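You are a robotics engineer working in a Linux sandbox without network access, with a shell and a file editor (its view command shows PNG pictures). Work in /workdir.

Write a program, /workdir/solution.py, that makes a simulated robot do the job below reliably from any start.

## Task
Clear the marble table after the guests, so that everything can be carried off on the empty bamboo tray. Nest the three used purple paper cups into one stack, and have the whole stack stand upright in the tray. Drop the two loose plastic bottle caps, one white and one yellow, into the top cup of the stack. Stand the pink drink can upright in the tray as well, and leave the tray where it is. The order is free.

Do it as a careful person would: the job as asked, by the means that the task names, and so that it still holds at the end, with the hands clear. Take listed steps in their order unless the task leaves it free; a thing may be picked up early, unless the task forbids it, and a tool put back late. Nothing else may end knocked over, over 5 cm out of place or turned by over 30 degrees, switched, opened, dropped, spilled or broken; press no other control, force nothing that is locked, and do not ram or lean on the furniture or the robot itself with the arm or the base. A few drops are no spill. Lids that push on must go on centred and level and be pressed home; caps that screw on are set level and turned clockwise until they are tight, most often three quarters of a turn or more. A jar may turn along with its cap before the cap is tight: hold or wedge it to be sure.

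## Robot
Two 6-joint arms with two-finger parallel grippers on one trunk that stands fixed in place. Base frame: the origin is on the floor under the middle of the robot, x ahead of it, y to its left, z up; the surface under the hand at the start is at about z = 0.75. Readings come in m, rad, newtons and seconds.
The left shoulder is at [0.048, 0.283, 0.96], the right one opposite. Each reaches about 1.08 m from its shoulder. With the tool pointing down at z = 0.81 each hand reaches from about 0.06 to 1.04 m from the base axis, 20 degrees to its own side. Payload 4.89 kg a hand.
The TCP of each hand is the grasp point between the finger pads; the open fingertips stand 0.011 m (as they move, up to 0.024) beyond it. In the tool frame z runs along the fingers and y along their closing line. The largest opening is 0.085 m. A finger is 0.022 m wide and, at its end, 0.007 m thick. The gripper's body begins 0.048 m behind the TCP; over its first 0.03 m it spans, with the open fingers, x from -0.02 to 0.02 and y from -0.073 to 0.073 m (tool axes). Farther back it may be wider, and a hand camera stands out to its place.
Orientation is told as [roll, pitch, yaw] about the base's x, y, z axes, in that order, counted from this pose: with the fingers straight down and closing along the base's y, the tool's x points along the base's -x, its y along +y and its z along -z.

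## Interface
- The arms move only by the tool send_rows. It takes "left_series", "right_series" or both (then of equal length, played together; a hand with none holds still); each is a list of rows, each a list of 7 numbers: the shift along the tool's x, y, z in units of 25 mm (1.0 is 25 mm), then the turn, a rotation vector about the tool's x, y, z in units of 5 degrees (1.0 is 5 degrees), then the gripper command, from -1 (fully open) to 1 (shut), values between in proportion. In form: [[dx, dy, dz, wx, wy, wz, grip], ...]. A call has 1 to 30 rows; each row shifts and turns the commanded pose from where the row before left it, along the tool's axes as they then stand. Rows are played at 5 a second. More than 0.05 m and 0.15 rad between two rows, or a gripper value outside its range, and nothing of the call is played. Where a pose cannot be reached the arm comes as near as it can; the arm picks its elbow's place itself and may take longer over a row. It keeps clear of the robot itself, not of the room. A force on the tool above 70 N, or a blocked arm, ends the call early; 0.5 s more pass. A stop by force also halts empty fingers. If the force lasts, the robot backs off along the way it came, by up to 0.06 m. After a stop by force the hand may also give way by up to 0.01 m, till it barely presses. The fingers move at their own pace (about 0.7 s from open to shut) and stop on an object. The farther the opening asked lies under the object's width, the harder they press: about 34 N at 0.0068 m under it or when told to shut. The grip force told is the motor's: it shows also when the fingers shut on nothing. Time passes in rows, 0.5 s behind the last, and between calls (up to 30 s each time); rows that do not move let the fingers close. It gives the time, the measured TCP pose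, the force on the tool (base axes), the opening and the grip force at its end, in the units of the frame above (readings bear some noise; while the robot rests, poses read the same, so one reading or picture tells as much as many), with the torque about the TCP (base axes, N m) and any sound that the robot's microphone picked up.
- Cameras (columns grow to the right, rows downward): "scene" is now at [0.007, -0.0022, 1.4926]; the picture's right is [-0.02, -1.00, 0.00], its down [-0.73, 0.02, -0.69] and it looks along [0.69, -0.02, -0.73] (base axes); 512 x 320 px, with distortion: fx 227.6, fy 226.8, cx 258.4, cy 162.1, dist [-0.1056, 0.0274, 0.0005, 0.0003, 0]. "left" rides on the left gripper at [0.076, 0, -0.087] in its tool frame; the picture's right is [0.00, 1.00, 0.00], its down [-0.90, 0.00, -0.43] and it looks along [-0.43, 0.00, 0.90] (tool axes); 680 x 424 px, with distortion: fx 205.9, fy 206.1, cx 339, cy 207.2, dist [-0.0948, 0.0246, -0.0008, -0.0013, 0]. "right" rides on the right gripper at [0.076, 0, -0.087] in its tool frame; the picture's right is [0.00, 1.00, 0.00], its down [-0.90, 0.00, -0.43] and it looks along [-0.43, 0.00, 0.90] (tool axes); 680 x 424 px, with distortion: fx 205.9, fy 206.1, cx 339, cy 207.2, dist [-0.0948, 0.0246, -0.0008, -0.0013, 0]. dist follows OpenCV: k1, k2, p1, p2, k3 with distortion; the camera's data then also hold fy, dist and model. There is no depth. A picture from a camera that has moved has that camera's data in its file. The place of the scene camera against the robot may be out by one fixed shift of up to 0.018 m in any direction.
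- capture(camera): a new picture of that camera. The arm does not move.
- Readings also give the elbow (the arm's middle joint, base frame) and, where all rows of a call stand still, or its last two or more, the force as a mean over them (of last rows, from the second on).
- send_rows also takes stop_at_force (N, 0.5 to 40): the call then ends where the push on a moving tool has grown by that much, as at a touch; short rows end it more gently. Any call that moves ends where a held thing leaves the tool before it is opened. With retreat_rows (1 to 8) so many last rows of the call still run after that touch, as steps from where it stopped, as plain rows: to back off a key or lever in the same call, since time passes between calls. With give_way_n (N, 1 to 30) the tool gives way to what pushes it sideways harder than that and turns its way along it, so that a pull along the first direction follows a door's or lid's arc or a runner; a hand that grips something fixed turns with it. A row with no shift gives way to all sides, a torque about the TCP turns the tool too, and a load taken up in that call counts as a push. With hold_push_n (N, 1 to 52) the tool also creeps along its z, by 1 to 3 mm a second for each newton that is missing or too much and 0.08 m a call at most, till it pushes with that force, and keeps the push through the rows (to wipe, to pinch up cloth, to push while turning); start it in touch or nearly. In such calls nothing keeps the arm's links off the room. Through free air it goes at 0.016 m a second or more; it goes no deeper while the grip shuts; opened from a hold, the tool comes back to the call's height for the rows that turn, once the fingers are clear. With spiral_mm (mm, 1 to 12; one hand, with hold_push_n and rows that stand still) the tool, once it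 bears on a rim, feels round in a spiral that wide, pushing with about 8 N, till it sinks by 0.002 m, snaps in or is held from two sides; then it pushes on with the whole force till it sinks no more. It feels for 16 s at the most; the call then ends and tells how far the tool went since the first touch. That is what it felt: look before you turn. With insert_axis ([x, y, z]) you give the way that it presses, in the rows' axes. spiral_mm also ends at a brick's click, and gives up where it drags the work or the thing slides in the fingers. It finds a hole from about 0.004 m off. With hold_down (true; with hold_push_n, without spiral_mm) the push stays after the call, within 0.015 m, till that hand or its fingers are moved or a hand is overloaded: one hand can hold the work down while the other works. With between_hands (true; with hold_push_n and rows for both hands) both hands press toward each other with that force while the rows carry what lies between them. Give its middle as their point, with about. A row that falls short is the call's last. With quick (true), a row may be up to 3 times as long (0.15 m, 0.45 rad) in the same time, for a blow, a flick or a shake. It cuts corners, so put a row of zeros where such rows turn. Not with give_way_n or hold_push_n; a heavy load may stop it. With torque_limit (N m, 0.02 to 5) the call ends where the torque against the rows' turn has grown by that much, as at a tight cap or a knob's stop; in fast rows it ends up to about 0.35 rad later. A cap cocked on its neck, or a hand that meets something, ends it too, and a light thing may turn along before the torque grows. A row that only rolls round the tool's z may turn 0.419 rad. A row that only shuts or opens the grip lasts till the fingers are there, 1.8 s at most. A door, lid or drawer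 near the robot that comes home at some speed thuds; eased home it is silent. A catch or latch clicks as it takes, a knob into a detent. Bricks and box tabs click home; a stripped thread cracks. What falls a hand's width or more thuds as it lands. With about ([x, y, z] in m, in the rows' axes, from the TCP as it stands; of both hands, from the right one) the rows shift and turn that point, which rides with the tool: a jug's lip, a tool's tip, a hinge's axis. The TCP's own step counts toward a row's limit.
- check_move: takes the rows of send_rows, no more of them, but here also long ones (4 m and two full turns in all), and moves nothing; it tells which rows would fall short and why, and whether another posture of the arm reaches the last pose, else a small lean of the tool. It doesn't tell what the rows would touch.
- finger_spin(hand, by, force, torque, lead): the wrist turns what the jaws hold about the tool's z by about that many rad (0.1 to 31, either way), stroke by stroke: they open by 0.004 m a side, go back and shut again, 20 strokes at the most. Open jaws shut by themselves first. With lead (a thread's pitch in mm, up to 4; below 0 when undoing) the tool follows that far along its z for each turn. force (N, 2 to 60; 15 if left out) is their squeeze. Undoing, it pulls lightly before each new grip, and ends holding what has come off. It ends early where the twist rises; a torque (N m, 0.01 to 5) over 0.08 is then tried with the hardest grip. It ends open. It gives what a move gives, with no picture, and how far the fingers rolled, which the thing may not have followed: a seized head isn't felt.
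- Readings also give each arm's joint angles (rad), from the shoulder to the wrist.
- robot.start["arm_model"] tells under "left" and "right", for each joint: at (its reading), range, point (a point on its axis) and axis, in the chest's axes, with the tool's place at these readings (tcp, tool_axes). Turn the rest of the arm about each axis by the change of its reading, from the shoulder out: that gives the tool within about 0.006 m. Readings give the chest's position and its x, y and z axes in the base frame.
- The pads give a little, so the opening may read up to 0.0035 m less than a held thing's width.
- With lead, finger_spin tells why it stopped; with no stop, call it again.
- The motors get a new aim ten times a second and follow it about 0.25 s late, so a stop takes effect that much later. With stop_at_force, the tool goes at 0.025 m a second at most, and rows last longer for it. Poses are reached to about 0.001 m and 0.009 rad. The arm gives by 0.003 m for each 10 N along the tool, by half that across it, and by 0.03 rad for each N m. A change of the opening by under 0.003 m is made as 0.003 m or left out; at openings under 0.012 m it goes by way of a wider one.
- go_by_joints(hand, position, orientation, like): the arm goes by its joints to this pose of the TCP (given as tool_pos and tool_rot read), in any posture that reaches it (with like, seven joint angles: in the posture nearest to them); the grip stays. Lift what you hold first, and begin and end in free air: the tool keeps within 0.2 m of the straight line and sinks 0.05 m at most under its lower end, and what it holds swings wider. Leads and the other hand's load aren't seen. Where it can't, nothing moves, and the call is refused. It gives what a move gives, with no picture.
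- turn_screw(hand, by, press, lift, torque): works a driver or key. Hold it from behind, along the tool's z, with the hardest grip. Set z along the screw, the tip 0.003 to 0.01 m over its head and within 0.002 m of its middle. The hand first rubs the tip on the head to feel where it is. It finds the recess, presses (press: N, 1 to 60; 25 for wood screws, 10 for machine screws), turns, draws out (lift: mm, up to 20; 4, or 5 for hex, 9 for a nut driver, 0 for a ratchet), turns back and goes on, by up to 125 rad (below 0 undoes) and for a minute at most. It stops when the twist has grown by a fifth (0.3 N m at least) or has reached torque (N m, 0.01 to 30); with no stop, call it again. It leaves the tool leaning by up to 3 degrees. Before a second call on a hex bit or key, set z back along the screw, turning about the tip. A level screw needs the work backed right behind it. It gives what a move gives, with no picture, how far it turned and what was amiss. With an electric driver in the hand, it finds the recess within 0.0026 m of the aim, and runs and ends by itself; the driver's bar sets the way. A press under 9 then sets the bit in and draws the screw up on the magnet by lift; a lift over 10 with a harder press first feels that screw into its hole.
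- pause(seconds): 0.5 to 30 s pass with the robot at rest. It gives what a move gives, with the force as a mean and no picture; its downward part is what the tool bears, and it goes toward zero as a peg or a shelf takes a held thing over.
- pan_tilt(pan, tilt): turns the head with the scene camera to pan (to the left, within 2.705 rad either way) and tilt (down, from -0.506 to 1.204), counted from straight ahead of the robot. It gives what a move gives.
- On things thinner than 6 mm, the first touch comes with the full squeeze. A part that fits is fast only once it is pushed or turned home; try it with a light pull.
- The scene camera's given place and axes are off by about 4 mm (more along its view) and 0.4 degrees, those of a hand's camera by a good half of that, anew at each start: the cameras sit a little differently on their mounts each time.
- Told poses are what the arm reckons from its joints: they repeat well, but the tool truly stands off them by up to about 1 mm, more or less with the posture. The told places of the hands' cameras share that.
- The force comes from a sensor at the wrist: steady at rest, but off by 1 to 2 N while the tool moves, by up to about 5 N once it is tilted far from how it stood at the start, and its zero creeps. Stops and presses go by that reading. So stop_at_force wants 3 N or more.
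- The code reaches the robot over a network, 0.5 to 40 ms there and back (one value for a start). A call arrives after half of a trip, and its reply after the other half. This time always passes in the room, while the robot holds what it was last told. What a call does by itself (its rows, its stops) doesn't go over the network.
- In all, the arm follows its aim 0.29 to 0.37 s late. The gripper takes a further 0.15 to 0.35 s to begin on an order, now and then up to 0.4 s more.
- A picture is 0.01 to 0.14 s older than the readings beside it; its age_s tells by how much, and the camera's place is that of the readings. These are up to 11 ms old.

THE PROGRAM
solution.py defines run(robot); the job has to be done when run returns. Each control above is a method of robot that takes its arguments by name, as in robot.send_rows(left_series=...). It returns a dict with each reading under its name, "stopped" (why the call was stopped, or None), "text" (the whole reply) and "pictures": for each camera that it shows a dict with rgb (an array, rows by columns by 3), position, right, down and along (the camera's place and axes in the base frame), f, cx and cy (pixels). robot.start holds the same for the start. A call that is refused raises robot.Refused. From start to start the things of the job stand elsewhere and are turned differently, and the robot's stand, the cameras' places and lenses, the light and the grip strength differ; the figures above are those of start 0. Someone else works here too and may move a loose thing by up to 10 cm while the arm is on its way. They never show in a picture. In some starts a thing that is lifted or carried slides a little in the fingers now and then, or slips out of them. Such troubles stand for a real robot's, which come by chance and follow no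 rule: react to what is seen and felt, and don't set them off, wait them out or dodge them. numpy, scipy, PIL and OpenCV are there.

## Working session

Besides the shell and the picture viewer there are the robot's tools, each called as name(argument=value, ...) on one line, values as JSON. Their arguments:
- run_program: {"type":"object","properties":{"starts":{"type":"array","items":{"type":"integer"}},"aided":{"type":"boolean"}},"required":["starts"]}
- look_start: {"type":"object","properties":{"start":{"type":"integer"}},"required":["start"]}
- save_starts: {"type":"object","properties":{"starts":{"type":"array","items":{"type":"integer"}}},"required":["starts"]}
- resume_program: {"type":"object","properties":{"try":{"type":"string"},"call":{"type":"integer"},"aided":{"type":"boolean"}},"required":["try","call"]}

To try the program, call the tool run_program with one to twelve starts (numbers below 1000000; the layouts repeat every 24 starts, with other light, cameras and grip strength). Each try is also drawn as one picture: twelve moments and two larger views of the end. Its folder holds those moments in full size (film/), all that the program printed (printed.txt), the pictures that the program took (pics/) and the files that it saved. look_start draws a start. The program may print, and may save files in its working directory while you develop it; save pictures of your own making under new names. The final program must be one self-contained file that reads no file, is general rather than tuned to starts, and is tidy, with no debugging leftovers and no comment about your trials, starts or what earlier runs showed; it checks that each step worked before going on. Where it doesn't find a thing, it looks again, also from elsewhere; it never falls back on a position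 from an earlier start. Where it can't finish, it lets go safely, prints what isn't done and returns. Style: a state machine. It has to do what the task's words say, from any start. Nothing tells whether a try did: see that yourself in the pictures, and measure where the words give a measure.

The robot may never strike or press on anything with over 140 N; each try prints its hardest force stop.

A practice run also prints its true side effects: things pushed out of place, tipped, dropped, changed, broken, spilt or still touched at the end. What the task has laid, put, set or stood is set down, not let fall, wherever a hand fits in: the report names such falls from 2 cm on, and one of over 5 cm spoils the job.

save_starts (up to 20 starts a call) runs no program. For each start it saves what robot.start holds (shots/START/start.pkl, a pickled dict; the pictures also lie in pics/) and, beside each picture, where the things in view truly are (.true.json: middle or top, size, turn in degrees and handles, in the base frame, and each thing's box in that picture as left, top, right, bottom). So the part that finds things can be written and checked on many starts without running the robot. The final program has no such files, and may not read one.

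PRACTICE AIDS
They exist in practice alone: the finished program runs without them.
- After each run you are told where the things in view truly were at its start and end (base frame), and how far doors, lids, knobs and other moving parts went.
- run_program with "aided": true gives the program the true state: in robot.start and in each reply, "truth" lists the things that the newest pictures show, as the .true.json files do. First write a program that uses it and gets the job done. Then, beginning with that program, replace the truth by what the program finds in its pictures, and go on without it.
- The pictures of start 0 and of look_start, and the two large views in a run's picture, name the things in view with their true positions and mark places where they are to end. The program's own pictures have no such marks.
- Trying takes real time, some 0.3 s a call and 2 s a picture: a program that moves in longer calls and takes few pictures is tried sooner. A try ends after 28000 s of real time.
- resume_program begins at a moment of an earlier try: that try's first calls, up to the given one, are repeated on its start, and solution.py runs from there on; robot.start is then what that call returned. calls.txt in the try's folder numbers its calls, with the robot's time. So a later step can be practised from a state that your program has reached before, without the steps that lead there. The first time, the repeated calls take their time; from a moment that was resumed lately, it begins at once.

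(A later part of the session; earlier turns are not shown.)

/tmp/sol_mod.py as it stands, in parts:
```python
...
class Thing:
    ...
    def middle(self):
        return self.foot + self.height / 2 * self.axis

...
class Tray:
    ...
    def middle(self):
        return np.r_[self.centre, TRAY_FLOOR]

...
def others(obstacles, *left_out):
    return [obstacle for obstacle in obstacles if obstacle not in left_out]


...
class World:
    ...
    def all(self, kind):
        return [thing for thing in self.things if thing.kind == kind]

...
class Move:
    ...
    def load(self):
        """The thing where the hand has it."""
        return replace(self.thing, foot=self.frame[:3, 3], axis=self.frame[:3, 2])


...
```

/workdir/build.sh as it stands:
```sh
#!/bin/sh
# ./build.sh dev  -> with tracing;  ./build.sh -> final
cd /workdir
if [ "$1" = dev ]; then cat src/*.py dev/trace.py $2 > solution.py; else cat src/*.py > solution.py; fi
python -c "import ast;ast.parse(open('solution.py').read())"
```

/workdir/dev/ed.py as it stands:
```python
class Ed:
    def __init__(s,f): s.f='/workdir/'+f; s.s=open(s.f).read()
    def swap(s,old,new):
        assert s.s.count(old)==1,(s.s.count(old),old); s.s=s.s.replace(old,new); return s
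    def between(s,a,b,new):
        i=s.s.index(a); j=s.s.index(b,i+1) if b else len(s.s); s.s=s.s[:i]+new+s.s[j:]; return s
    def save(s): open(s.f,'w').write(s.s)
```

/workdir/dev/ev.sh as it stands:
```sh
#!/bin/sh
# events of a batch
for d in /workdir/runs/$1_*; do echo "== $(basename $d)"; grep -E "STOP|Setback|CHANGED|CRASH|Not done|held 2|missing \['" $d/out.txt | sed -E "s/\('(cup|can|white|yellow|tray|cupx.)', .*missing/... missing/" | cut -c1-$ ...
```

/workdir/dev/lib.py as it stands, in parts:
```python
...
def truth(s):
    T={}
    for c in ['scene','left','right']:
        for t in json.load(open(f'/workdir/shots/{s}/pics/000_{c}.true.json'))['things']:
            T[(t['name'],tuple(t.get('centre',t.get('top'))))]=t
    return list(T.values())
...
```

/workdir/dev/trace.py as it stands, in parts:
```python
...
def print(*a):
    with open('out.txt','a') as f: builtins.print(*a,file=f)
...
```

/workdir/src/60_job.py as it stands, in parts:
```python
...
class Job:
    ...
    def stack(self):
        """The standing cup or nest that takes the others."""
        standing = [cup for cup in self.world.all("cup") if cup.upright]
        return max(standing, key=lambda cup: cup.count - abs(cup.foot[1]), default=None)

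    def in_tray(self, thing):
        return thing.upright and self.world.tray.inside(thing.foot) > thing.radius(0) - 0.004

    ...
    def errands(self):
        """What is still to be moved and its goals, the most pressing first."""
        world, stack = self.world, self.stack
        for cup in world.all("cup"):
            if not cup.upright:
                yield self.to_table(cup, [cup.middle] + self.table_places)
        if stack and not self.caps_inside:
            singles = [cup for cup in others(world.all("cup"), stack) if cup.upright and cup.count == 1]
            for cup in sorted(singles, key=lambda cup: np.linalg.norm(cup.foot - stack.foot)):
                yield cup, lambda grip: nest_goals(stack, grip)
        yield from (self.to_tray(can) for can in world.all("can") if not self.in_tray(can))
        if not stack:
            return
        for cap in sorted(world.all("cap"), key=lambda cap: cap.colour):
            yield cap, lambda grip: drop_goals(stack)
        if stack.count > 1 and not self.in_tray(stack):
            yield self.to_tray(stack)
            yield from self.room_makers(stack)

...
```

run_program(starts=[28,29,30,31,32,33,34,35,36,37,38,39], aided=true)

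```text
start 28: the program ran to its end; ended at 284 s after 215 calls; force stops 0; side effects: none; picture: runs/012_start28/film.png
truly, at the start (base frame, m): used paper cup middle [0.617, 0.22, 0.827], turned -125.0 degrees; cup near top [0.605, -0.103, 0.759], turned 140.0 degrees; used paper cup middle [0.688, -0.289, 0.827], turned -110.0 degrees; cup far top [0.617, 0.22, 0.759], turned -125.0 degrees; used paper cup middle [0.605, -0.103, 0.827], turned 140.0 degrees; bamboo tray top [0.988, 0.044, 0.756], turned 24.0 degrees; lid middle [0.497, -0.25, 0.757], turned -90.0 degrees; cup right top [0.688, -0.289, 0.759], turned -110.0 degrees; lid middle [0.517, 0.19, 0.757], turned -90.0 degrees; drink can middle [0.551, 0.523, 0.807], turned 77.0 degrees
truly, at the end (base frame, m): used paper cup middle [0.936, -0.016, 0.865], turned -109.0 degrees; cup near top [0.936, -0.016, 0.765], turned 154.0 degrees; used paper cup middle [0.936, -0.016, 0.847], turned -63.0 degrees; cup far top [0.936, -0.016, 0.796], turned -109.0 degrees; used paper cup middle [0.936, -0.016, 0.833], turned 154.0 degrees; bamboo tray top [0.988, 0.044, 0.756], turned 24.0 degrees; cup right top [0.936, -0.016, 0.778], turned -63.0 degrees; drink can middle [0.984, 0.075, 0.813], turned -13.0 degrees
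['Done.']

start 29: the program ran to its end; ended at 283 s after 211 calls; force stops 0; side effects: none; picture: runs/012_start29/film.png
truly, at the start (base frame, m): used paper cup middle [0.563, 0.113, 0.827], turned 166.0 degrees; cup near top [0.621, -0.069, 0.759], turned -59.0 degrees; used paper cup middle [0.536, -0.239, 0.827], turned 31.0 degrees; cup far top [0.563, 0.113, 0.759], turned 166.0 degrees; used paper cup middle [0.621, -0.069, 0.827], turned -59.0 degrees; bamboo tray top [1.006, -0.048, 0.756], turned 128.0 degrees; lid middle [0.44, -0.313, 0.757], turned -90.0 degrees; cup right top [0.536, -0.239, 0.759], turned 31.0 degrees; lid middle [0.46, 0.127, 0.757], turned -90.0 degrees; drink can middle [0.597, 0.328, 0.807], turned 81.0 degrees
truly, at the end (base frame, m): used paper cup middle [1.018, -0.114, 0.865], turned -179.0 degrees; cup near top [1.018, -0.114, 0.765], turned -60.0 degrees; used paper cup middle [1.018, -0.114, 0.847], turned 12.0 degrees; cup far top [1.018, -0.114, 0.796], turned -179.0 degrees; used paper cup middle [1.018, -0.114, 0.833], turned -60.0 degrees; bamboo tray top [1.006, -0.048, 0.756], turned 128.0 degrees; cup right top [1.018, -0.114, 0.778], turned 12.0 degrees; drink can middle [0.936, -0.01, 0.813], turned 21.0 degrees
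['Done.']

start 30: the program ran to its end; ended at 290 s after 212 calls; force stops 0; side effects: none; picture: runs/012_start30/film.png
truly, at the start (base frame, m): used paper cup middle [0.713, 0.123, 0.827], turned 19.0 degrees; cup near top [0.69, -0.088, 0.759], turned 174.0 degrees; used paper cup middle [0.656, -0.311, 0.827], turned 70.0 degrees; cup far top [0.713, 0.123, 0.759], turned 19.0 degrees; used paper cup middle [0.69, -0.088, 0.827], turned 174.0 degrees; bamboo tray top [1.008, -0.031, 0.756], turned 139.0 degrees; lid middle [0.515, -0.35, 0.757], turned -90.0 degrees; cup right top [0.656, -0.311, 0.759], turned 70.0 degrees; lid middle [0.535, 0.09, 0.757], turned -90.0 degrees; drink can middle [0.745, 0.29, 0.807], turned -30.0 degrees
truly, at the end (base frame, m): used paper cup middle [1.039, -0.101, 0.847], turned 45.0 degrees; cup near top [1.039, -0.101, 0.765], turned -171.0 degrees; used paper cup middle [1.039, -0.101, 0.86], turned 135.0 degrees; cup far top [1.039, -0.101, 0.778], turned 45.0 degrees; used paper cup middle [1.039, -0.101, 0.833], turned -171.0 degrees; bamboo tray top [1.008, -0.031, 0.756], turned 139.0 degrees; cup right top [1.039, -0.101, 0.792], turned 135.0 degrees; drink can middle [0.933, -0.009, 0.813], turned -61.0 degrees
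['Done.']

start 31: the program ran to its end; ended at 270 s after 211 calls; force stops 0; side effects: none; picture: runs/012_start31/film.png
truly, at the start (base frame, m): used paper cup middle [0.724, 0.023, 0.827], turned -59.0 degrees; cup near top [0.673, -0.124, 0.759], turned -126.0 degrees; used paper cup middle [0.67, -0.33, 0.827], turned 15.0 degrees; cup far top [0.724, 0.023, 0.759], turned -59.0 degrees; used paper cup middle [0.673, -0.124, 0.827], turned -126.0 degrees; bamboo tray top [0.842, 0.23, 0.756], turned 179.0 degrees; lid middle [0.54, -0.338, 0.757], turned -90.0 degrees; cup right top [0.67, -0.33, 0.759], turned 15.0 degrees; lid middle [0.56, 0.102, 0.757], turned -90.0 degrees; drink can middle [0.611, 0.205, 0.807], turned 76.0 degrees
truly, at the end (base frame, m): used paper cup middle [0.768, 0.198, 0.833], turned -68.0 degrees; cup near top [0.768, 0.198, 0.778], turned -158.0 degrees; used paper cup middle [0.768, 0.198, 0.864], turned 64.0 degrees; cup far top [0.768, 0.198, 0.765], turned -68.0 degrees; used paper cup middle [0.768, 0.198, 0.847], turned -158.0 degrees; bamboo tray top [0.842, 0.23, 0.756], turned 179.0 degrees; cup right top [0.767, 0.198, 0.796], turned 64.0 degrees; drink can middle [0.851, 0.26, 0.813], turned 61.0 degrees
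['Done.']

start 32: the program ran to its end; ended at 293 s after 212 calls; force stops 0; side effects: none; picture: runs/012_start32/film.png
truly, at the start (base frame, m): used paper cup middle [0.77, 0.3, 0.827], turned -161.0 degrees; cup near top [0.77, 0.055, 0.759], turned -31.0 degrees; used paper cup middle [0.643, -0.101, 0.827], turned -62.0 degrees; cup far top [0.77, 0.3, 0.759], turned -161.0 degrees; used paper cup middle [0.77, 0.055, 0.827], turned -31.0 degrees; bamboo tray top [1.05, 0.118, 0.756], turned -149.0 degrees; lid middle [0.551, -0.25, 0.757], turned -90.0 degrees; cup right top [0.643, -0.101, 0.759], turned -62.0 degrees; lid middle [0.571, 0.19, 0.757], turned -90.0 degrees; drink can middle [0.564, 0.464, 0.807], turned 91.0 degrees
truly, at the end (base frame, m): used paper cup middle [0.993, 0.075, 0.868], turned -174.0 degrees; cup near top [0.994, 0.075, 0.765], turned -2.0 degrees; used paper cup middle [0.993, 0.075, 0.851], turned -62.0 degrees; cup far top [0.993, 0.075, 0.799], turned -174.0 degrees; used paper cup middle [0.994, 0.075, 0.833], turned -2.0 degrees; bamboo tray top [1.05, 0.118, 0.756], turned -149.0 degrees; cup right top [0.993, 0.075, 0.783], turned -62.0 degrees; drink can middle [1.051, 0.151, 0.813], turned 16.0 degrees
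['Done.']

start 33: the program ran to its end; ended at 285 s after 219 calls; force stops 0; side effects: none; picture: runs/012_start33/film.png
truly, at the start (base frame, m): used paper cup middle [0.778, 0.092, 0.827], turned -41.0 degrees; cup near top [0.641, -0.074, 0.759], turned 115.0 degrees; used paper cup middle [0.727, -0.319, 0.827], turned -48.0 degrees; cup far top [0.778, 0.092, 0.759], turned -41.0 degrees; used paper cup middle [0.641, -0.074, 0.827], turned 115.0 degrees; bamboo tray top [1.015, 0.037, 0.756], turned -84.0 degrees; lid middle [0.59, -0.352, 0.757], turned -90.0 degrees; cup right top [0.727, -0.319, 0.759], turned -48.0 degrees; lid middle [0.61, 0.088, 0.757], turned -90.0 degrees; drink can middle [0.651, 0.289, 0.807], turned 43.0 degrees
truly, at the end (base frame, m): used paper cup middle [0.991, -0.036, 0.849], turned -45.0 degrees; cup near top [0.991, -0.036, 0.765], turned 115.0 degrees; used paper cup middle [0.991, -0.036, 0.864], turned -47.0 degrees; cup far top [0.991, -0.036, 0.78], turned -45.0 degrees; used paper cup middle [0.991, -0.036, 0.833], turned 115.0 degrees; bamboo tray top [1.015, 0.037, 0.756], turned -84.0 degrees; cup right top [0.991, -0.036, 0.795], turned -47.0 degrees; drink can middle [0.977, 0.102, 0.813], turned 28.0 degrees
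['Setback: the cup is not where it was', 'Done.']

start 34: the program ran to its end; ended at 305 s after 246 calls; force stops 0; side effects: none; picture: runs/012_start34/film.png
truly, at the start (base frame, m): used paper cup middle [0.727, 0.418, 0.827], turned 28.0 degrees; used paper cup middle [0.667, -0.182, 0.827], turned 64.0 degrees; cup far top [0.727, 0.418, 0.759], turned 28.0 degrees; used paper cup middle [0.644, 0.042, 0.827], turned -32.0 degrees; bamboo tray top [0.887, 0.187, 0.756], turned -20.0 degrees; lid middle [0.54, -0.221, 0.757], turned -90.0 degrees; cup right top [0.667, -0.182, 0.759], turned 64.0 degrees; lid middle [0.56, 0.219, 0.757], turned -90.0 degrees; drink can middle [0.605, 0.379, 0.807], turned -104.0 degrees
truly, at the end (base frame, m): used paper cup middle [0.81, 0.182, 0.86], turned -61.0 degrees; cup near top [0.81, 0.182, 0.765], turned -61.0 degrees; used paper cup middle [0.81, 0.182, 0.847], turned 29.0 degrees; cup far top [0.81, 0.182, 0.792], turned -61.0 degrees; used paper cup middle [0.81, 0.182, 0.833], turned -61.0 degrees; cup right top [0.81, 0.182, 0.778], turned 29.0 degrees; drink can middle [0.901, 0.162, 0.813], turned -148.0 degrees
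['Setback: the cup is not where it was', 'Done.']

start 35: the program ran to its end; ended at 290 s after 222 calls; force stops 0; side effects: none; picture: runs/012_start35/film.png
truly, at the start (base frame, m): used paper cup middle [0.736, 0.03, 0.827], turned 114.0 degrees; cup near top [0.761, -0.139, 0.759], turned -114.0 degrees; used paper cup middle [0.803, -0.334, 0.827], turned 31.0 degrees; cup far top [0.736, 0.03, 0.759], turned 114.0 degrees; used paper cup middle [0.761, -0.139, 0.827], turned -114.0 degrees; bamboo tray top [1.014, 0.259, 0.756], turned 159.0 degrees; lid middle [0.675, -0.3, 0.757], turned -90.0 degrees; cup right top [0.803, -0.334, 0.759], turned 31.0 degrees; lid middle [0.695, 0.14, 0.757], turned -90.0 degrees; drink can middle [0.775, 0.332, 0.807], turned 99.0 degrees
truly, at the end (base frame, m): used paper cup middle [0.956, 0.307, 0.833], turned 114.0 degrees; cup near top [0.956, 0.307, 0.783], turned -131.0 degrees; used paper cup middle [0.956, 0.307, 0.869], turned 91.0 degrees; cup far top [0.956, 0.307, 0.765], turned 114.0 degrees; used paper cup middle [0.956, 0.307, 0.852], turned -131.0 degrees; bamboo tray top [1.014, 0.259, 0.756], turned 159.0 degrees; cup right top [0.956, 0.307, 0.801], turned 91.0 degrees; drink can middle [1.006, 0.23, 0.813], turned 84.0 degrees
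['Done.']

start 36: the program ran to its end; ended at 278 s after 211 calls; force stops 0; side effects: none; picture: runs/012_start36/film.png
truly, at the start (base frame, m): used paper cup middle [0.632, 0.106, 0.827], turned 106.0 degrees; cup near top [0.694, -0.131, 0.759], turned -19.0 degrees; used paper cup middle [0.668, -0.32, 0.827], turned -102.0 degrees; cup far top [0.632, 0.106, 0.759], turned 106.0 degrees; used paper cup middle [0.694, -0.131, 0.827], turned -19.0 degrees; bamboo tray top [0.927, 0.197, 0.756], turned -151.0 degrees; lid middle [0.514, -0.35, 0.757], turned -90.0 degrees; cup right top [0.668, -0.32, 0.759], turned -102.0 degrees; lid middle [0.534, 0.09, 0.757], turned -90.0 degrees; drink can middle [0.624, 0.411, 0.807], turned -51.0 degrees
truly, at the end (base frame, m): used paper cup middle [0.876, 0.146, 0.833], turned 135.0 degrees; cup near top [0.876, 0.146, 0.778], turned 9.0 degrees; used paper cup middle [0.876, 0.146, 0.86], turned 9.0 degrees; cup far top [0.876, 0.146, 0.765], turned 135.0 degrees; used paper cup middle [0.876, 0.146, 0.847], turned 9.0 degrees; bamboo tray top [0.927, 0.197, 0.756], turned -151.0 degrees; cup right top [0.876, 0.146, 0.792], turned 9.0 degrees; drink can middle [0.922, 0.229, 0.813], turned -95.0 degrees
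['Done.']

start 37: the program ran to its end; ended at 273 s after 209 calls; force stops 0; side effects: none; picture: runs/012_start37/film.png
truly, at the start (base frame, m): used paper cup middle [0.708, 0.17, 0.827], turned -120.0 degrees; used paper cup middle [0.606, -0.153, 0.827], turned 26.0 degrees; cup far top [0.708, 0.17, 0.759], turned -120.0 degrees; used paper cup middle [0.594, 0.007, 0.827], turned -97.0 degrees; bamboo tray top [0.902, 0.189, 0.756], turned 81.0 degrees; lid middle [0.504, -0.3, 0.757], turned -90.0 degrees; lid middle [0.524, 0.14, 0.757], turned -90.0 degrees; drink can middle [0.593, 0.467, 0.807], turned 139.0 degrees
truly, at the end (base frame, m): used paper cup middle [0.864, 0.144, 0.86], turned -100.0 degrees; cup near top [0.864, 0.144, 0.765], turned -81.0 degrees; used paper cup middle [0.864, 0.144, 0.847], turned 44.0 degrees; cup far top [0.864, 0.144, 0.792], turned -100.0 degrees; used paper cup middle [0.864, 0.144, 0.833], turned -81.0 degrees; bamboo tray top [0.902, 0.189, 0.756], turned 81.0 degrees; cup right top [0.864, 0.144, 0.778], turned 44.0 degrees; drink can middle [0.881, 0.264, 0.813], turned 95.0 degrees
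['Done.']

start 38: the program ran to its end; ended at 280 s after 216 calls; force stops 0; side effects: none; picture: runs/012_start38/film.png
truly, at the start (base frame, m): used paper cup middle [0.723, 0.261, 0.827], turned 44.0 degrees; cup near top [0.725, -0.138, 0.759], turned 159.0 degrees; used paper cup middle [0.574, -0.265, 0.827], turned -23.0 degrees; cup far top [0.723, 0.261, 0.759], turned 44.0 degrees; used paper cup middle [0.725, -0.138, 0.827], turned 159.0 degrees; bamboo tray top [1.014, 0.028, 0.756], turned -74.0 degrees; lid middle [0.54, -0.384, 0.757], turned -90.0 degrees; cup right top [0.574, -0.265, 0.759], turned -23.0 degrees; lid middle [0.56, 0.056, 0.757], turned -90.0 degrees; drink can middle [0.573, 0.216, 0.807], turned 168.0 degrees
truly, at the end (base frame, m): used paper cup middle [1.002, -0.048, 0.864], turned 75.0 degrees; cup near top [1.002, -0.048, 0.765], turned 159.0 degrees; used paper cup middle [1.002, -0.048, 0.847], turned -39.0 degrees; cup far top [1.002, -0.048, 0.796], turned 75.0 degrees; used paper cup middle [1.002, -0.048, 0.833], turned 159.0 degrees; bamboo tray top [1.014, 0.028, 0.756], turned -74.0 degrees; cup right top [1.002, -0.048, 0.778], turned -39.0 degrees; drink can middle [0.965, 0.086, 0.813], turned 124.0 degrees
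['Done.']

start 39: the program ran to its end; ended at 279 s after 214 calls; force stops 0; side effects: none; picture: runs/012_start39/film.png
truly, at the start (base frame, m): used paper cup middle [0.65, -0.013, 0.827], turned 89.0 degrees; cup near top [0.785, -0.113, 0.759], turned 98.0 degrees; used paper cup middle [0.742, -0.287, 0.827], turned 94.0 degrees; used paper cup middle [0.785, -0.113, 0.827], turned 98.0 degrees; bamboo tray top [1.045, 0.122, 0.756], turned -120.0 degrees; lid middle [0.59, -0.346, 0.757], turned -90.0 degrees; cup right top [0.742, -0.287, 0.759], turned 94.0 degrees; lid middle [0.61, 0.094, 0.757], turned -90.0 degrees; drink can middle [0.751, 0.259, 0.807], turned 73.0 degrees
truly, at the end (base frame, m): used paper cup middle [1.047, 0.188, 0.833], turned 103.0 degrees; cup near top [1.047, 0.188, 0.783], turned 110.0 degrees; used paper cup middle [1.047, 0.188, 0.869], turned 174.0 degrees; cup far top [1.047, 0.188, 0.765], turned 103.0 degrees; used paper cup middle [1.047, 0.188, 0.851], turned 110.0 degrees; bamboo tray top [1.045, 0.122, 0.756], turned -120.0 degrees; cup right top [1.047, 0.188, 0.801], turned 174.0 degrees; drink can middle [0.984, 0.075, 0.813], turned 48.0 degrees
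['Done.']
```

```bash
cd /workdir && sh dev/ev.sh 012 170
```

```text
== 012_start28
== 012_start29
== 012_start30
== 012_start31
== 012_start32
== 012_start33
Setback: the cup is not where it was
== 012_start34
Setback: the cup is not where it was
== 012_start35
== 012_start36
== 012_start37
== 012_start38
      held 2 True 0.88 ('cup', [0.726, -0.011, 1.038], 1)
 101.0 #71 check_hold (1.3s) ('cup', [0.726, -0.011, 1.038], 1) gap 0.0049 bite 0.032 err[1.0, 1.0, -1.0]/1 CHANGED
== 012_start39
      held 2 True 0.92 ('cup', [0.718, -0.21, 0.88], 1)
  96.6 #67 check_hold (1.3s) ('cup', [0.718, -0.21, 0.88], 1) gap 0.0048 bite 0.031 err[2.0, -0.0, -2.0]/1 CHANGED
```

View /workdir/runs/012_start34/film.png

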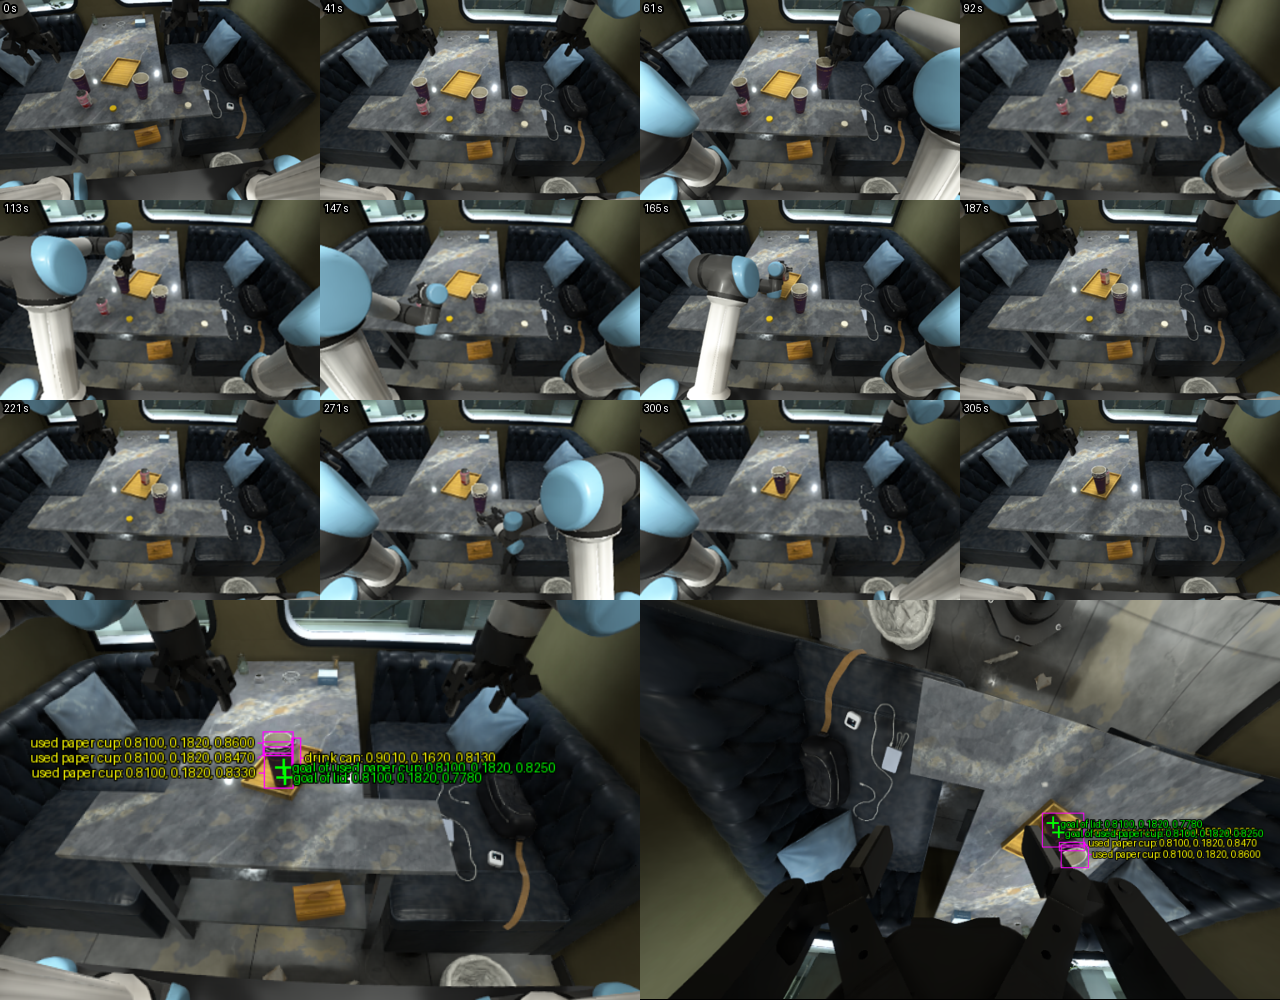

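```bash
cd /workdir && python -c "
import cv2
a=cv2.imread('start0/pics/000_scene.png'); print(a.shape)
cv2.imwrite('v/a.png',cv2.resize(a,None,fx=2.5,fy=2.5,interpolation=cv2.INTER_CUBIC))"; ls shots | head -3; python -c "
import json
d=json.load(open('/workdir/shots/0/pics/000_scene.true.json'))
print(json.dumps(d)[:3000])"
```

```text
(320, 512, 3)
0
1
10
{"time_s": 0.0, "things": [{"name": "used paper cup", "centre": [0.681, 0.085, 0.827], "size": [0.093, 0.093, 0.155], "yaw": -107.0, "tilt": 0, "foot_top_z": [0.75, 0.905], "box": [221, 132, 245, 170]}, {"name": "cup near", "top": [0.564, -0.11, 0.759], "size": [0.041, 0.041], "yaw": -110.0}, {"name": "used paper cup", "centre": [0.644, -0.323, 0.827], "size": [0.093, 0.093, 0.155], "yaw": -50.0, "tilt": 0, "foot_top_z": [0.75, 0.905], "box": [322, 137, 349, 176]}, {"name": "cup far", "top": [0.681, 0.085, 0.759], "size": [0.041, 0.041], "yaw": -107.0}, {"name": "used paper cup", "centre": [0.564, -0.11, 0.827], "size": [0.093, 0.093, 0.155], "yaw": -110.0, "tilt": 0, "foot_top_z": [0.75, 0.905], "box": [272, 151, 298, 192]}, {"name": "bamboo tray", "top": [0.971, 0.087, 0.756], "size": [0.252, 0.172], "yaw": -34.0}, {"name": "lid", "centre": [0.54, -0.36, 0.757], "size": [0.041, 0.041, 0.015], "yaw": -90.0, "tilt": 0, "foot_top_z": [0.75, 0.765], "box": [338, 184, 348, 193]}, {"name": "cup right", "top": [0.644, -0.323, 0.759], "size": [0.041, 0.041], "yaw": -50.0}, {"name": "lid", "centre": [0.56, 0.08, 0.757], "size": [0.041, 0.041, 0.015], "yaw": -90.0, "tilt": 0, "foot_top_z": [0.75, 0.765], "box": [230, 182, 240, 192]}, {"name": "drink can", "centre": [0.69, 0.204, 0.807], "size": [0.066, 0.066, 0.115], "yaw": 118.0, "tilt": 0, "foot_top_z": [0.75, 0.865], "box": [197, 141, 216, 168]}]}
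```

View /workdir/v/a.png

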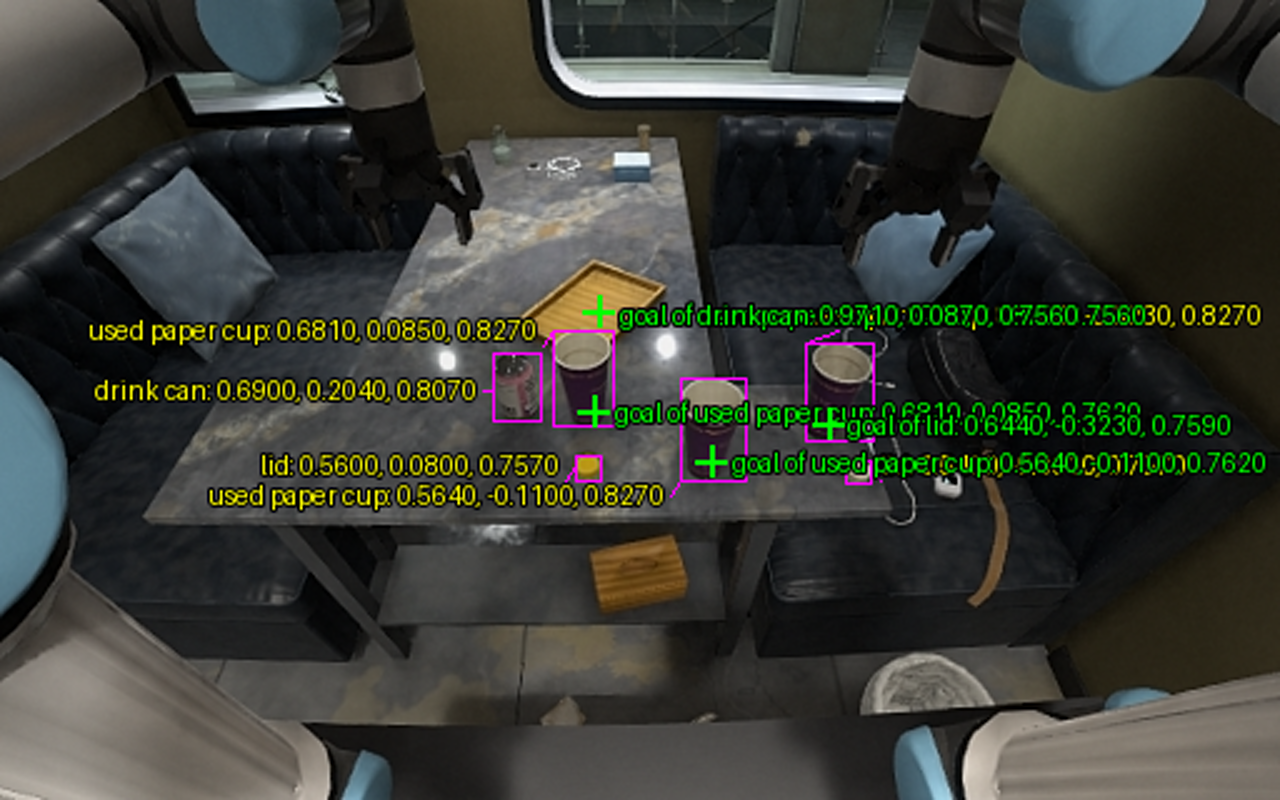

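```bash
cd /workdir && python - <<'EOF'
import sys; sys.path.insert(0,'dev')
from ed import Ed
e=Ed('src/60_job.py')
e.between('''        """The standing cup or nest that takes the others."""''','''    def in_tray''','''        """The standing nest that takes the other cups; at first that is the cup in the middle."""
        cups = self.world.all("cup")
        return max((cup for cup in cups if cup.upright), default=None,
                   key=lambda cup: cup.count - abs(cup.foot[1] - np.median([other.foot[1] for other in cups])))

''')
e.swap('''sorted(singles, key=lambda cup: np.linalg.norm(cup.foot - stack.foot))''','''sorted(singles, key=lambda cup: -cup.foot[1])''')
e.save()
EOF
./build.sh dev && cd dev && python - <<'EOF'
from vis import *
for s in range(24):
    t=truth(s); d={x['name']:x['top'][:2] for x in t if x['name'].startswith('cup ')}
    ys=sorted([x['centre'][:2] for x in t if x['name']=='used paper cup'],key=lambda p:p[1])
    print(s,[ [k for k,v in d.items() if np.allclose(v,p,atol=0.002)] for p in ys],ys)
EOF
(time python ksim.py plain,move 2) 2>&1 | tail -20
```

```text
0 [['cup right'], ['cup near'], ['cup far']] [[0.644, -0.323], [0.564, -0.11], [0.681, 0.085]]
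1 [['cup right'], ['cup near'], []] [[0.746, -0.27], [0.627, -0.102], [0.602, 0.078]]
2 [['cup right'], ['cup near'], ['cup far']] [[0.549, -0.352], [0.52, -0.204], [0.401, -0.039]]
3 [['cup right'], ['cup near'], ['cup far']] [[0.591, -0.338], [0.656, -0.196], [0.694, 0.217]]
4 [['cup right'], ['cup near'], ['cup far']] [[0.688, -0.289], [0.605, -0.103], [0.617, 0.22]]
5 [['cup right'], [], ['cup far']] [[0.536, -0.239], [0.621, -0.069], [0.563, 0.113]]
6 [['cup right'], ['cup near'], ['cup far']] [[0.656, -0.311], [0.69, -0.088], [0.713, 0.123]]
7 [['cup right'], ['cup near'], ['cup far']] [[0.67, -0.33], [0.673, -0.124], [0.724, 0.023]]
8 [['cup right'], ['cup near'], ['cup far']] [[0.643, -0.101], [0.77, 0.055], [0.77, 0.3]]
9 [['cup right'], [], ['cup far']] [[0.727, -0.319], [0.641, -0.074], [0.778, 0.092]]
10 [['cup right'], ['cup near'], ['cup far']] [[0.667, -0.182], [0.644, 0.042], [0.727, 0.418]]
11 [['cup right'], ['cup near'], ['cup far']] [[0.803, -0.334], [0.761, -0.139], [0.736, 0.03]]
12 [['cup right'], ['cup near'], ['cup far']] [[0.668, -0.32], [0.694, -0.131], [0.632, 0.106]]
13 [['cup right'], [], ['cup far']] [[0.606, -0.153], [0.594, 0.007], [0.708, 0.17]]
14 [['cup right'], ['cup near'], ['cup far']] [[0.574, -0.265], [0.725, -0.138], [0.723, 0.261]]
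15 [['cup right'], ['cup near'], ['cup far']] [[0.742, -0.287], [0.785, -0.113], [0.65, -0.013]]
16 [['cup right'], ['cup near'], ['cup far']] [[0.683, -0.23], [0.57, -0.053], [0.643, 0.185]]
17 [['cup right'], [], ['cup far']] [[0.593, -0.225], [0.607, -0.067], [0.655, 0.171]]
18 [['cup right'], [], ['cup far']] [[0.723, -0.342], [0.597, -0.017], [0.608, 0.236]]
19 [['cup right'], ['cup near'], ['cup far']] [[0.701, -0.3], [0.724, -0.1], [0.772, 0.256]]
20 [['cup right'], ['cup near'], ['cup far']] [[0.673, -0.353], [0.659, -0.051], [0.763, 0.112]]
21 [['cup right'], ['cup near'], ['cup far']] [[0.628, -0.347], [0.643, -0.121], [0.637, 0.086]]
22 [['cup right'], [], ['cup far']] [[0.658, -0.309], [0.565, -0.065], [0.648, 0.094]]
23 [['cup right'], ['cup near'], ['cup far']] [[0.582, -0.191], [0.738, -0.147], [0.718, 0.042]]
96 done 96 cpu 4.7

real	3m50.970s
user	7m10.688s
sys	0m22.141s
```

run_program(starts=[40,41,42,43,44,45,46,47,48,49,50,51], aided=true)

```text
start 40: the program ran to its end; ended at 287 s after 220 calls; force stops 0; side effects: none; picture: runs/013_start40/film.png
truly, at the start (base frame, m): used paper cup middle [0.643, 0.185, 0.827], turned -130.0 degrees; used paper cup middle [0.683, -0.23, 0.827], turned 52.0 degrees; cup far top [0.643, 0.185, 0.759], turned -130.0 degrees; used paper cup middle [0.57, -0.053, 0.827], turned -137.0 degrees; bamboo tray top [1.05, 0.208, 0.756], turned -95.0 degrees; lid middle [0.494, -0.25, 0.757], turned -90.0 degrees; cup right top [0.683, -0.23, 0.759], turned 52.0 degrees; lid middle [0.514, 0.19, 0.757], turned -90.0 degrees; drink can middle [0.645, 0.43, 0.807], turned -83.0 degrees
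truly, at the end (base frame, m): used paper cup middle [1.017, 0.144, 0.851], turned -115.0 degrees; cup near top [1.017, 0.144, 0.765], turned -121.0 degrees; used paper cup middle [1.017, 0.144, 0.864], turned 65.0 degrees; cup far top [1.017, 0.144, 0.783], turned -115.0 degrees; used paper cup middle [1.017, 0.144, 0.833], turned -121.0 degrees; bamboo tray top [1.05, 0.208, 0.756], turned -94.0 degrees; cup right top [1.017, 0.144, 0.796], turned 65.0 degrees; drink can middle [1.007, 0.286, 0.813], turned -131.0 degrees
['Done.']

start 41: the program ran to its end; ended at 276 s after 211 calls; force stops 0; side effects: none; picture: runs/013_start41/film.png
truly, at the start (base frame, m): used paper cup middle [0.655, 0.171, 0.827], turned -36.0 degrees; used paper cup middle [0.593, -0.225, 0.827], turned -20.0 degrees; cup far top [0.655, 0.171, 0.759], turned -36.0 degrees; used paper cup middle [0.607, -0.067, 0.827], turned -123.0 degrees; bamboo tray top [0.967, 0.053, 0.756], turned -180.0 degrees; lid middle [0.486, -0.3, 0.757], turned -90.0 degrees; cup right top [0.593, -0.225, 0.759], turned -20.0 degrees; lid middle [0.506, 0.14, 0.757], turned -90.0 degrees; drink can middle [0.553, 0.318, 0.807], turned 88.0 degrees
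truly, at the end (base frame, m): used paper cup middle [0.896, 0.018, 0.847], turned -49.0 degrees; cup near top [0.896, 0.018, 0.765], turned -139.0 degrees; used paper cup middle [0.896, 0.018, 0.863], turned -35.0 degrees; cup far top [0.896, 0.018, 0.778], turned -49.0 degrees; used paper cup middle [0.896, 0.018, 0.833], turned -139.0 degrees; bamboo tray top [0.967, 0.053, 0.756], turned -180.0 degrees; cup right top [0.896, 0.018, 0.795], turned -35.0 degrees; drink can middle [0.976, 0.082, 0.813], turned 14.0 degrees
['Done.']

start 42: the program ran to its end; ended at 278 s after 215 calls; force stops 0; side effects: none; picture: runs/013_start42/film.png
truly, at the start (base frame, m): used paper cup middle [0.608, 0.236, 0.827], turned 146.0 degrees; used paper cup middle [0.723, -0.342, 0.827], turned 102.0 degrees; cup far top [0.608, 0.236, 0.759], turned 146.0 degrees; used paper cup middle [0.597, -0.017, 0.827], turned 93.0 degrees; bamboo tray top [1.008, 0.223, 0.756], turned 36.0 degrees; lid middle [0.59, -0.317, 0.757], turned -90.0 degrees; cup right top [0.723, -0.342, 0.759], turned 102.0 degrees; lid middle [0.61, 0.123, 0.757], turned -90.0 degrees; drink can middle [0.562, 0.47, 0.807], turned 116.0 degrees
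truly, at the end (base frame, m): used paper cup middle [0.969, 0.158, 0.847], turned -167.0 degrees; cup near top [0.969, 0.158, 0.765], turned 139.0 degrees; used paper cup middle [0.969, 0.158, 0.865], turned 164.0 degrees; cup far top [0.969, 0.158, 0.778], turned -167.0 degrees; used paper cup middle [0.969, 0.158, 0.833], turned 139.0 degrees; bamboo tray top [1.008, 0.223, 0.756], turned 36.0 degrees; cup right top [0.969, 0.158, 0.796], turned 164.0 degrees; drink can middle [0.996, 0.255, 0.813], turned 41.0 degrees
['Done.']

start 43: the program ran to its end; ended at 304 s after 218 calls; force stops 0; side effects: none; picture: runs/013_start43/film.png
truly, at the start (base frame, m): used paper cup middle [0.772, 0.256, 0.827], turned -58.0 degrees; cup near top [0.724, -0.1, 0.759], turned -1.0 degrees; used paper cup middle [0.701, -0.3, 0.827], turned 150.0 degrees; cup far top [0.772, 0.256, 0.759], turned -58.0 degrees; used paper cup middle [0.724, -0.1, 0.827], turned -1.0 degrees; bamboo tray top [1.056, -0.007, 0.756], turned 38.0 degrees; lid middle [0.59, -0.36, 0.757], turned -90.0 degrees; cup right top [0.701, -0.3, 0.759], turned 150.0 degrees; lid middle [0.61, 0.08, 0.757], turned -90.0 degrees; drink can middle [0.711, 0.037, 0.807], turned 17.0 degrees
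truly, at the end (base frame, m): used paper cup middle [1.019, -0.074, 0.847], turned -41.0 degrees; cup near top [1.019, -0.074, 0.765], turned 13.0 degrees; used paper cup middle [1.019, -0.074, 0.86], turned -149.0 degrees; cup far top [1.019, -0.074, 0.778], turned -41.0 degrees; used paper cup middle [1.019, -0.074, 0.833], turned 13.0 degrees; bamboo tray top [1.056, -0.007, 0.756], turned 38.0 degrees; cup right top [1.019, -0.074, 0.791], turned -149.0 degrees; drink can middle [1.037, 0.016, 0.813], turned 3.0 degrees
['Done.']

start 44: the program ran to its end; ended at 425 s after 272 calls; force stops 0; side effects: cup right tipped; picture: runs/013_start44/film.png
truly, at the start (base frame, m): used paper cup middle [0.763, 0.112, 0.827], turned 135.0 degrees; used paper cup middle [0.673, -0.353, 0.827], turned 110.0 degrees; cup far top [0.763, 0.112, 0.759], turned 135.0 degrees; used paper cup middle [0.659, -0.051, 0.827], turned -178.0 degrees; bamboo tray top [1.028, 0.231, 0.756], turned -35.0 degrees; lid middle [0.549, -0.3, 0.757], turned -90.0 degrees; cup right top [0.673, -0.353, 0.759], turned 110.0 degrees; lid middle [0.569, 0.14, 0.757], turned -90.0 degrees; drink can middle [0.64, 0.482, 0.807], turned 59.0 degrees
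truly, at the end (base frame, m): used paper cup middle [0.658, -0.052, 0.846], turned 119.0 degrees; cup near top [0.658, -0.052, 0.759], turned -178.0 degrees; used paper cup middle [0.676, -0.333, 0.786], turned 173.0 degrees; used paper cup middle [0.658, -0.052, 0.827], turned -178.0 degrees; bamboo tray top [1.028, 0.231, 0.756], turned -35.0 degrees; lid middle [0.549, -0.3, 0.757], turned -90.0 degrees; cup right top [0.672, -0.264, 0.78], turned 173.0 degrees; lid middle [0.569, 0.14, 0.757], turned -90.0 degrees; drink can middle [0.64, 0.482, 0.807], turned 59.0 degrees
['Setback: the cup is not where it was', 'Setback: the cup slipped out of the fingers', 'Setback: the fingers did not close on the cup', 'Setback: the fingers did not close on the cup', 'Setback: the fingers did not close on the cup', 'Setback: the fingers did not close on the cup', 'Setback: the fingers did not close on the cup', 'Setback: the fingers did not close on the cup', 'Setback: the fingers did not close on the cup', 'Setback: the fingers did not close on the cup', 'Setback: the fingers did not close on the cup', 'Setback: the fingers did not close on the cup', 'Setback: the fingers did not close on the cup', 'Setback: the fingers did not close on the cup', 'Setback: the fingers did not close on the cup', 'Not done: the cups are not in one stack; the white cap is not in the top cup; the yellow cap is not in the top cup; a cup does not stand in the tray; a cup does not stand in the tray; a can does not stand in the tray']

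start 45: the program ran to its end; ended at 288 s after 216 calls; force stops 0; side effects: none; picture: runs/013_start45/film.png
truly, at the start (base frame, m): used paper cup middle [0.637, 0.086, 0.827], turned -11.0 degrees; used paper cup middle [0.628, -0.347, 0.827], turned 126.0 degrees; cup far top [0.637, 0.086, 0.759], turned -11.0 degrees; used paper cup middle [0.643, -0.121, 0.827], turned -93.0 degrees; bamboo tray top [1.062, 0.284, 0.756], turned -109.0 degrees; lid middle [0.54, -0.239, 0.757], turned -90.0 degrees; cup right top [0.628, -0.347, 0.759], turned 126.0 degrees; lid middle [0.56, 0.201, 0.757], turned -90.0 degrees; drink can middle [0.583, 0.436, 0.807], turned 75.0 degrees
truly, at the end (base frame, m): used paper cup middle [1.058, 0.362, 0.852], turned 20.0 degrees; cup near top [1.058, 0.362, 0.765], turned -78.0 degrees; used paper cup middle [1.058, 0.362, 0.865], turned -178.0 degrees; cup far top [1.058, 0.362, 0.783], turned 20.0 degrees; used paper cup middle [1.058, 0.362, 0.833], turned -78.0 degrees; bamboo tray top [1.062, 0.284, 0.756], turned -109.0 degrees; cup right top [1.058, 0.362, 0.796], turned -178.0 degrees; drink can middle [1.012, 0.23, 0.813], turned 13.0 degrees
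['Done.']

start 46: the program ran to its end; ended at 270 s after 208 calls; force stops 0; side effects: none; picture: runs/013_start46/film.png
truly, at the start (base frame, m): used paper cup middle [0.648, 0.094, 0.827], turned -143.0 degrees; used paper cup middle [0.658, -0.309, 0.827], turned 14.0 degrees; cup far top [0.648, 0.094, 0.759], turned -143.0 degrees; used paper cup middle [0.565, -0.065, 0.827], turned -166.0 degrees; bamboo tray top [0.976, 0.028, 0.756], turned -109.0 degrees; lid middle [0.503, -0.3, 0.757], turned -90.0 degrees; cup right top [0.658, -0.309, 0.759], turned 14.0 degrees; lid middle [0.523, 0.14, 0.757], turned -90.0 degrees; drink can middle [0.709, 0.401, 0.807], turned -28.0 degrees
truly, at the end (base frame, m): used paper cup middle [0.936, -0.001, 0.851], turned -128.0 degrees; cup near top [0.936, -0.001, 0.765], turned -151.0 degrees; used paper cup middle [0.936, -0.001, 0.864], turned 70.0 degrees; cup far top [0.936, -0.001, 0.782], turned -128.0 degrees; used paper cup middle [0.936, -0.001, 0.833], turned -151.0 degrees; bamboo tray top [0.976, 0.028, 0.756], turned -109.0 degrees; cup right top [0.936, -0.001, 0.796], turned 70.0 degrees; drink can middle [0.97, 0.105, 0.813], turned -58.0 degrees
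['Done.']

start 47: the program ran to its end; ended at 272 s after 209 calls; force stops 0; side effects: none; picture: runs/013_start47/film.png
truly, at the start (base frame, m): used paper cup middle [0.718, 0.042, 0.827], turned -98.0 degrees; cup near top [0.738, -0.147, 0.759], turned 20.0 degrees; used paper cup middle [0.582, -0.191, 0.827], turned -170.0 degrees; cup far top [0.718, 0.042, 0.759], turned -98.0 degrees; used paper cup middle [0.738, -0.147, 0.827], turned 20.0 degrees; bamboo tray top [0.945, 0.2, 0.756], turned 8.0 degrees; lid middle [0.541, -0.35, 0.757], turned -90.0 degrees; cup right top [0.582, -0.191, 0.759], turned -170.0 degrees; lid middle [0.561, 0.09, 0.757], turned -90.0 degrees; drink can middle [0.664, 0.192, 0.807], turned 4.0 degrees
truly, at the end (base frame, m): used paper cup middle [0.876, 0.159, 0.847], turned -55.0 degrees; cup near top [0.876, 0.159, 0.765], turned 35.0 degrees; used paper cup middle [0.876, 0.159, 0.864], turned 174.0 degrees; cup far top [0.876, 0.159, 0.778], turned -55.0 degrees; used paper cup middle [0.876, 0.159, 0.833], turned 35.0 degrees; bamboo tray top [0.945, 0.2, 0.756], turned 8.0 degrees; cup right top [0.876, 0.159, 0.795], turned 174.0 degrees; drink can middle [0.938, 0.228, 0.813], turned 9.0 degrees
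['Done.']

start 48: the program ran to its end; ended at 274 s after 210 calls; force stops 0; side effects: none; picture: runs/013_start48/film.png
truly, at the start (base frame, m): used paper cup middle [0.681, 0.085, 0.827], turned -107.0 degrees; used paper cup middle [0.644, -0.323, 0.827], turned -50.0 degrees; cup far top [0.681, 0.085, 0.759], turned -107.0 degrees; used paper cup middle [0.564, -0.11, 0.827], turned -110.0 degrees; bamboo tray top [0.971, 0.087, 0.756], turned -34.0 degrees; lid middle [0.54, -0.36, 0.757], turned -90.0 degrees; cup right top [0.644, -0.323, 0.759], turned -50.0 degrees; lid middle [0.56, 0.08, 0.757], turned -90.0 degrees; drink can middle [0.69, 0.204, 0.807], turned 118.0 degrees
truly, at the end (base frame, m): used paper cup middle [0.968, 0.049, 0.847], turned -81.0 degrees; cup near top [0.968, 0.049, 0.765], turned -81.0 degrees; used paper cup middle [0.968, 0.049, 0.86], turned 28.0 degrees; cup far top [0.968, 0.049, 0.778], turned -81.0 degrees; used paper cup middle [0.968, 0.049, 0.833], turned -81.0 degrees; bamboo tray top [0.971, 0.087, 0.756], turned -34.0 degrees; cup right top [0.968, 0.049, 0.792], turned 28.0 degrees; drink can middle [0.924, 0.142, 0.813], turned 118.0 degrees
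['Done.']

start 49: the program ran to its end; ended at 281 s after 209 calls; force stops 0; side effects: none; picture: runs/013_start49/film.png
truly, at the start (base frame, m): used paper cup middle [0.602, 0.078, 0.827], turned 131.0 degrees; cup near top [0.627, -0.102, 0.759], turned -19.0 degrees; used paper cup middle [0.746, -0.27, 0.827], turned -30.0 degrees; cup far top [0.602, 0.078, 0.759], turned 131.0 degrees; used paper cup middle [0.627, -0.102, 0.827], turned -19.0 degrees; bamboo tray top [0.866, 0.21, 0.756], turned 83.0 degrees; lid middle [0.547, -0.25, 0.757], turned -90.0 degrees; cup right top [0.746, -0.27, 0.759], turned -30.0 degrees; lid middle [0.567, 0.19, 0.757], turned -90.0 degrees; drink can middle [0.597, 0.382, 0.807], turned -30.0 degrees
truly, at the end (base frame, m): used paper cup middle [0.827, 0.141, 0.847], turned 129.0 degrees; cup near top [0.827, 0.141, 0.765], turned -33.0 degrees; used paper cup middle [0.827, 0.141, 0.863], turned -48.0 degrees; cup far top [0.827, 0.141, 0.778], turned 129.0 degrees; used paper cup middle [0.827, 0.141, 0.833], turned -33.0 degrees; bamboo tray top [0.866, 0.21, 0.756], turned 83.0 degrees; cup right top [0.827, 0.141, 0.794], turned -48.0 degrees; drink can middle [0.842, 0.281, 0.813], turned -60.0 degrees
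['Done.']

start 50: the program ran to its end; ended at 315 s after 226 calls; force stops 0; side effects: none; picture: runs/013_start50/film.png
truly, at the start (base frame, m): used paper cup middle [0.401, -0.039, 0.827], turned 158.0 degrees; used paper cup middle [0.549, -0.352, 0.827], turned 37.0 degrees; used paper cup middle [0.52, -0.204, 0.827], turned -35.0 degrees; bamboo tray top [0.965, 0.041, 0.756], turned -22.0 degrees; lid middle [0.39, -0.351, 0.757], turned -90.0 degrees; cup right top [0.549, -0.352, 0.759], turned 37.0 degrees; lid middle [0.41, 0.089, 0.757], turned -90.0 degrees; drink can middle [0.36, 0.331, 0.807], turned -52.0 degrees
truly, at the end (base frame, m): used paper cup middle [0.902, 0.087, 0.847], turned 139.0 degrees; cup near top [0.902, 0.087, 0.765], turned -5.0 degrees; used paper cup middle [0.902, 0.087, 0.864], turned 98.0 degrees; cup far top [0.902, 0.087, 0.778], turned 139.0 degrees; used paper cup middle [0.902, 0.087, 0.833], turned -5.0 degrees; bamboo tray top [0.965, 0.041, 0.756], turned -22.0 degrees; cup right top [0.902, 0.087, 0.795], turned 98.0 degrees; drink can middle [0.951, 0.013, 0.813], turned -81.0 degrees
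['Done.']

start 51: the program ran to its end; ended at 290 s after 222 calls; force stops 0; side effects: none; picture: runs/013_start51/film.png
truly, at the start (base frame, m): used paper cup middle [0.694, 0.217, 0.827], turned -68.0 degrees; cup near top [0.656, -0.196, 0.759], turned 72.0 degrees; used paper cup middle [0.591, -0.338, 0.827], turned -152.0 degrees; cup far top [0.694, 0.217, 0.759], turned -68.0 degrees; used paper cup middle [0.656, -0.196, 0.827], turned 72.0 degrees; bamboo tray top [0.965, 0.105, 0.756], turned 50.0 degrees; lid middle [0.496, -0.35, 0.757], turned -90.0 degrees; cup right top [0.591, -0.338, 0.759], turned -152.0 degrees; lid middle [0.516, 0.09, 0.757], turned -90.0 degrees; drink can middle [0.508, 0.248, 0.807], turned 51.0 degrees
truly, at the end (base frame, m): used paper cup middle [0.984, 0.174, 0.847], turned -54.0 degrees; cup near top [0.984, 0.174, 0.765], turned 72.0 degrees; used paper cup middle [0.984, 0.174, 0.864], turned -121.0 degrees; cup far top [0.984, 0.174, 0.778], turned -54.0 degrees; used paper cup middle [0.984, 0.174, 0.833], turned 72.0 degrees; bamboo tray top [0.965, 0.105, 0.756], turned 50.0 degrees; cup right top [0.984, 0.174, 0.796], turned -121.0 degrees; drink can middle [0.902, 0.078, 0.813], turned -8.0 degrees
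['Done.']
```

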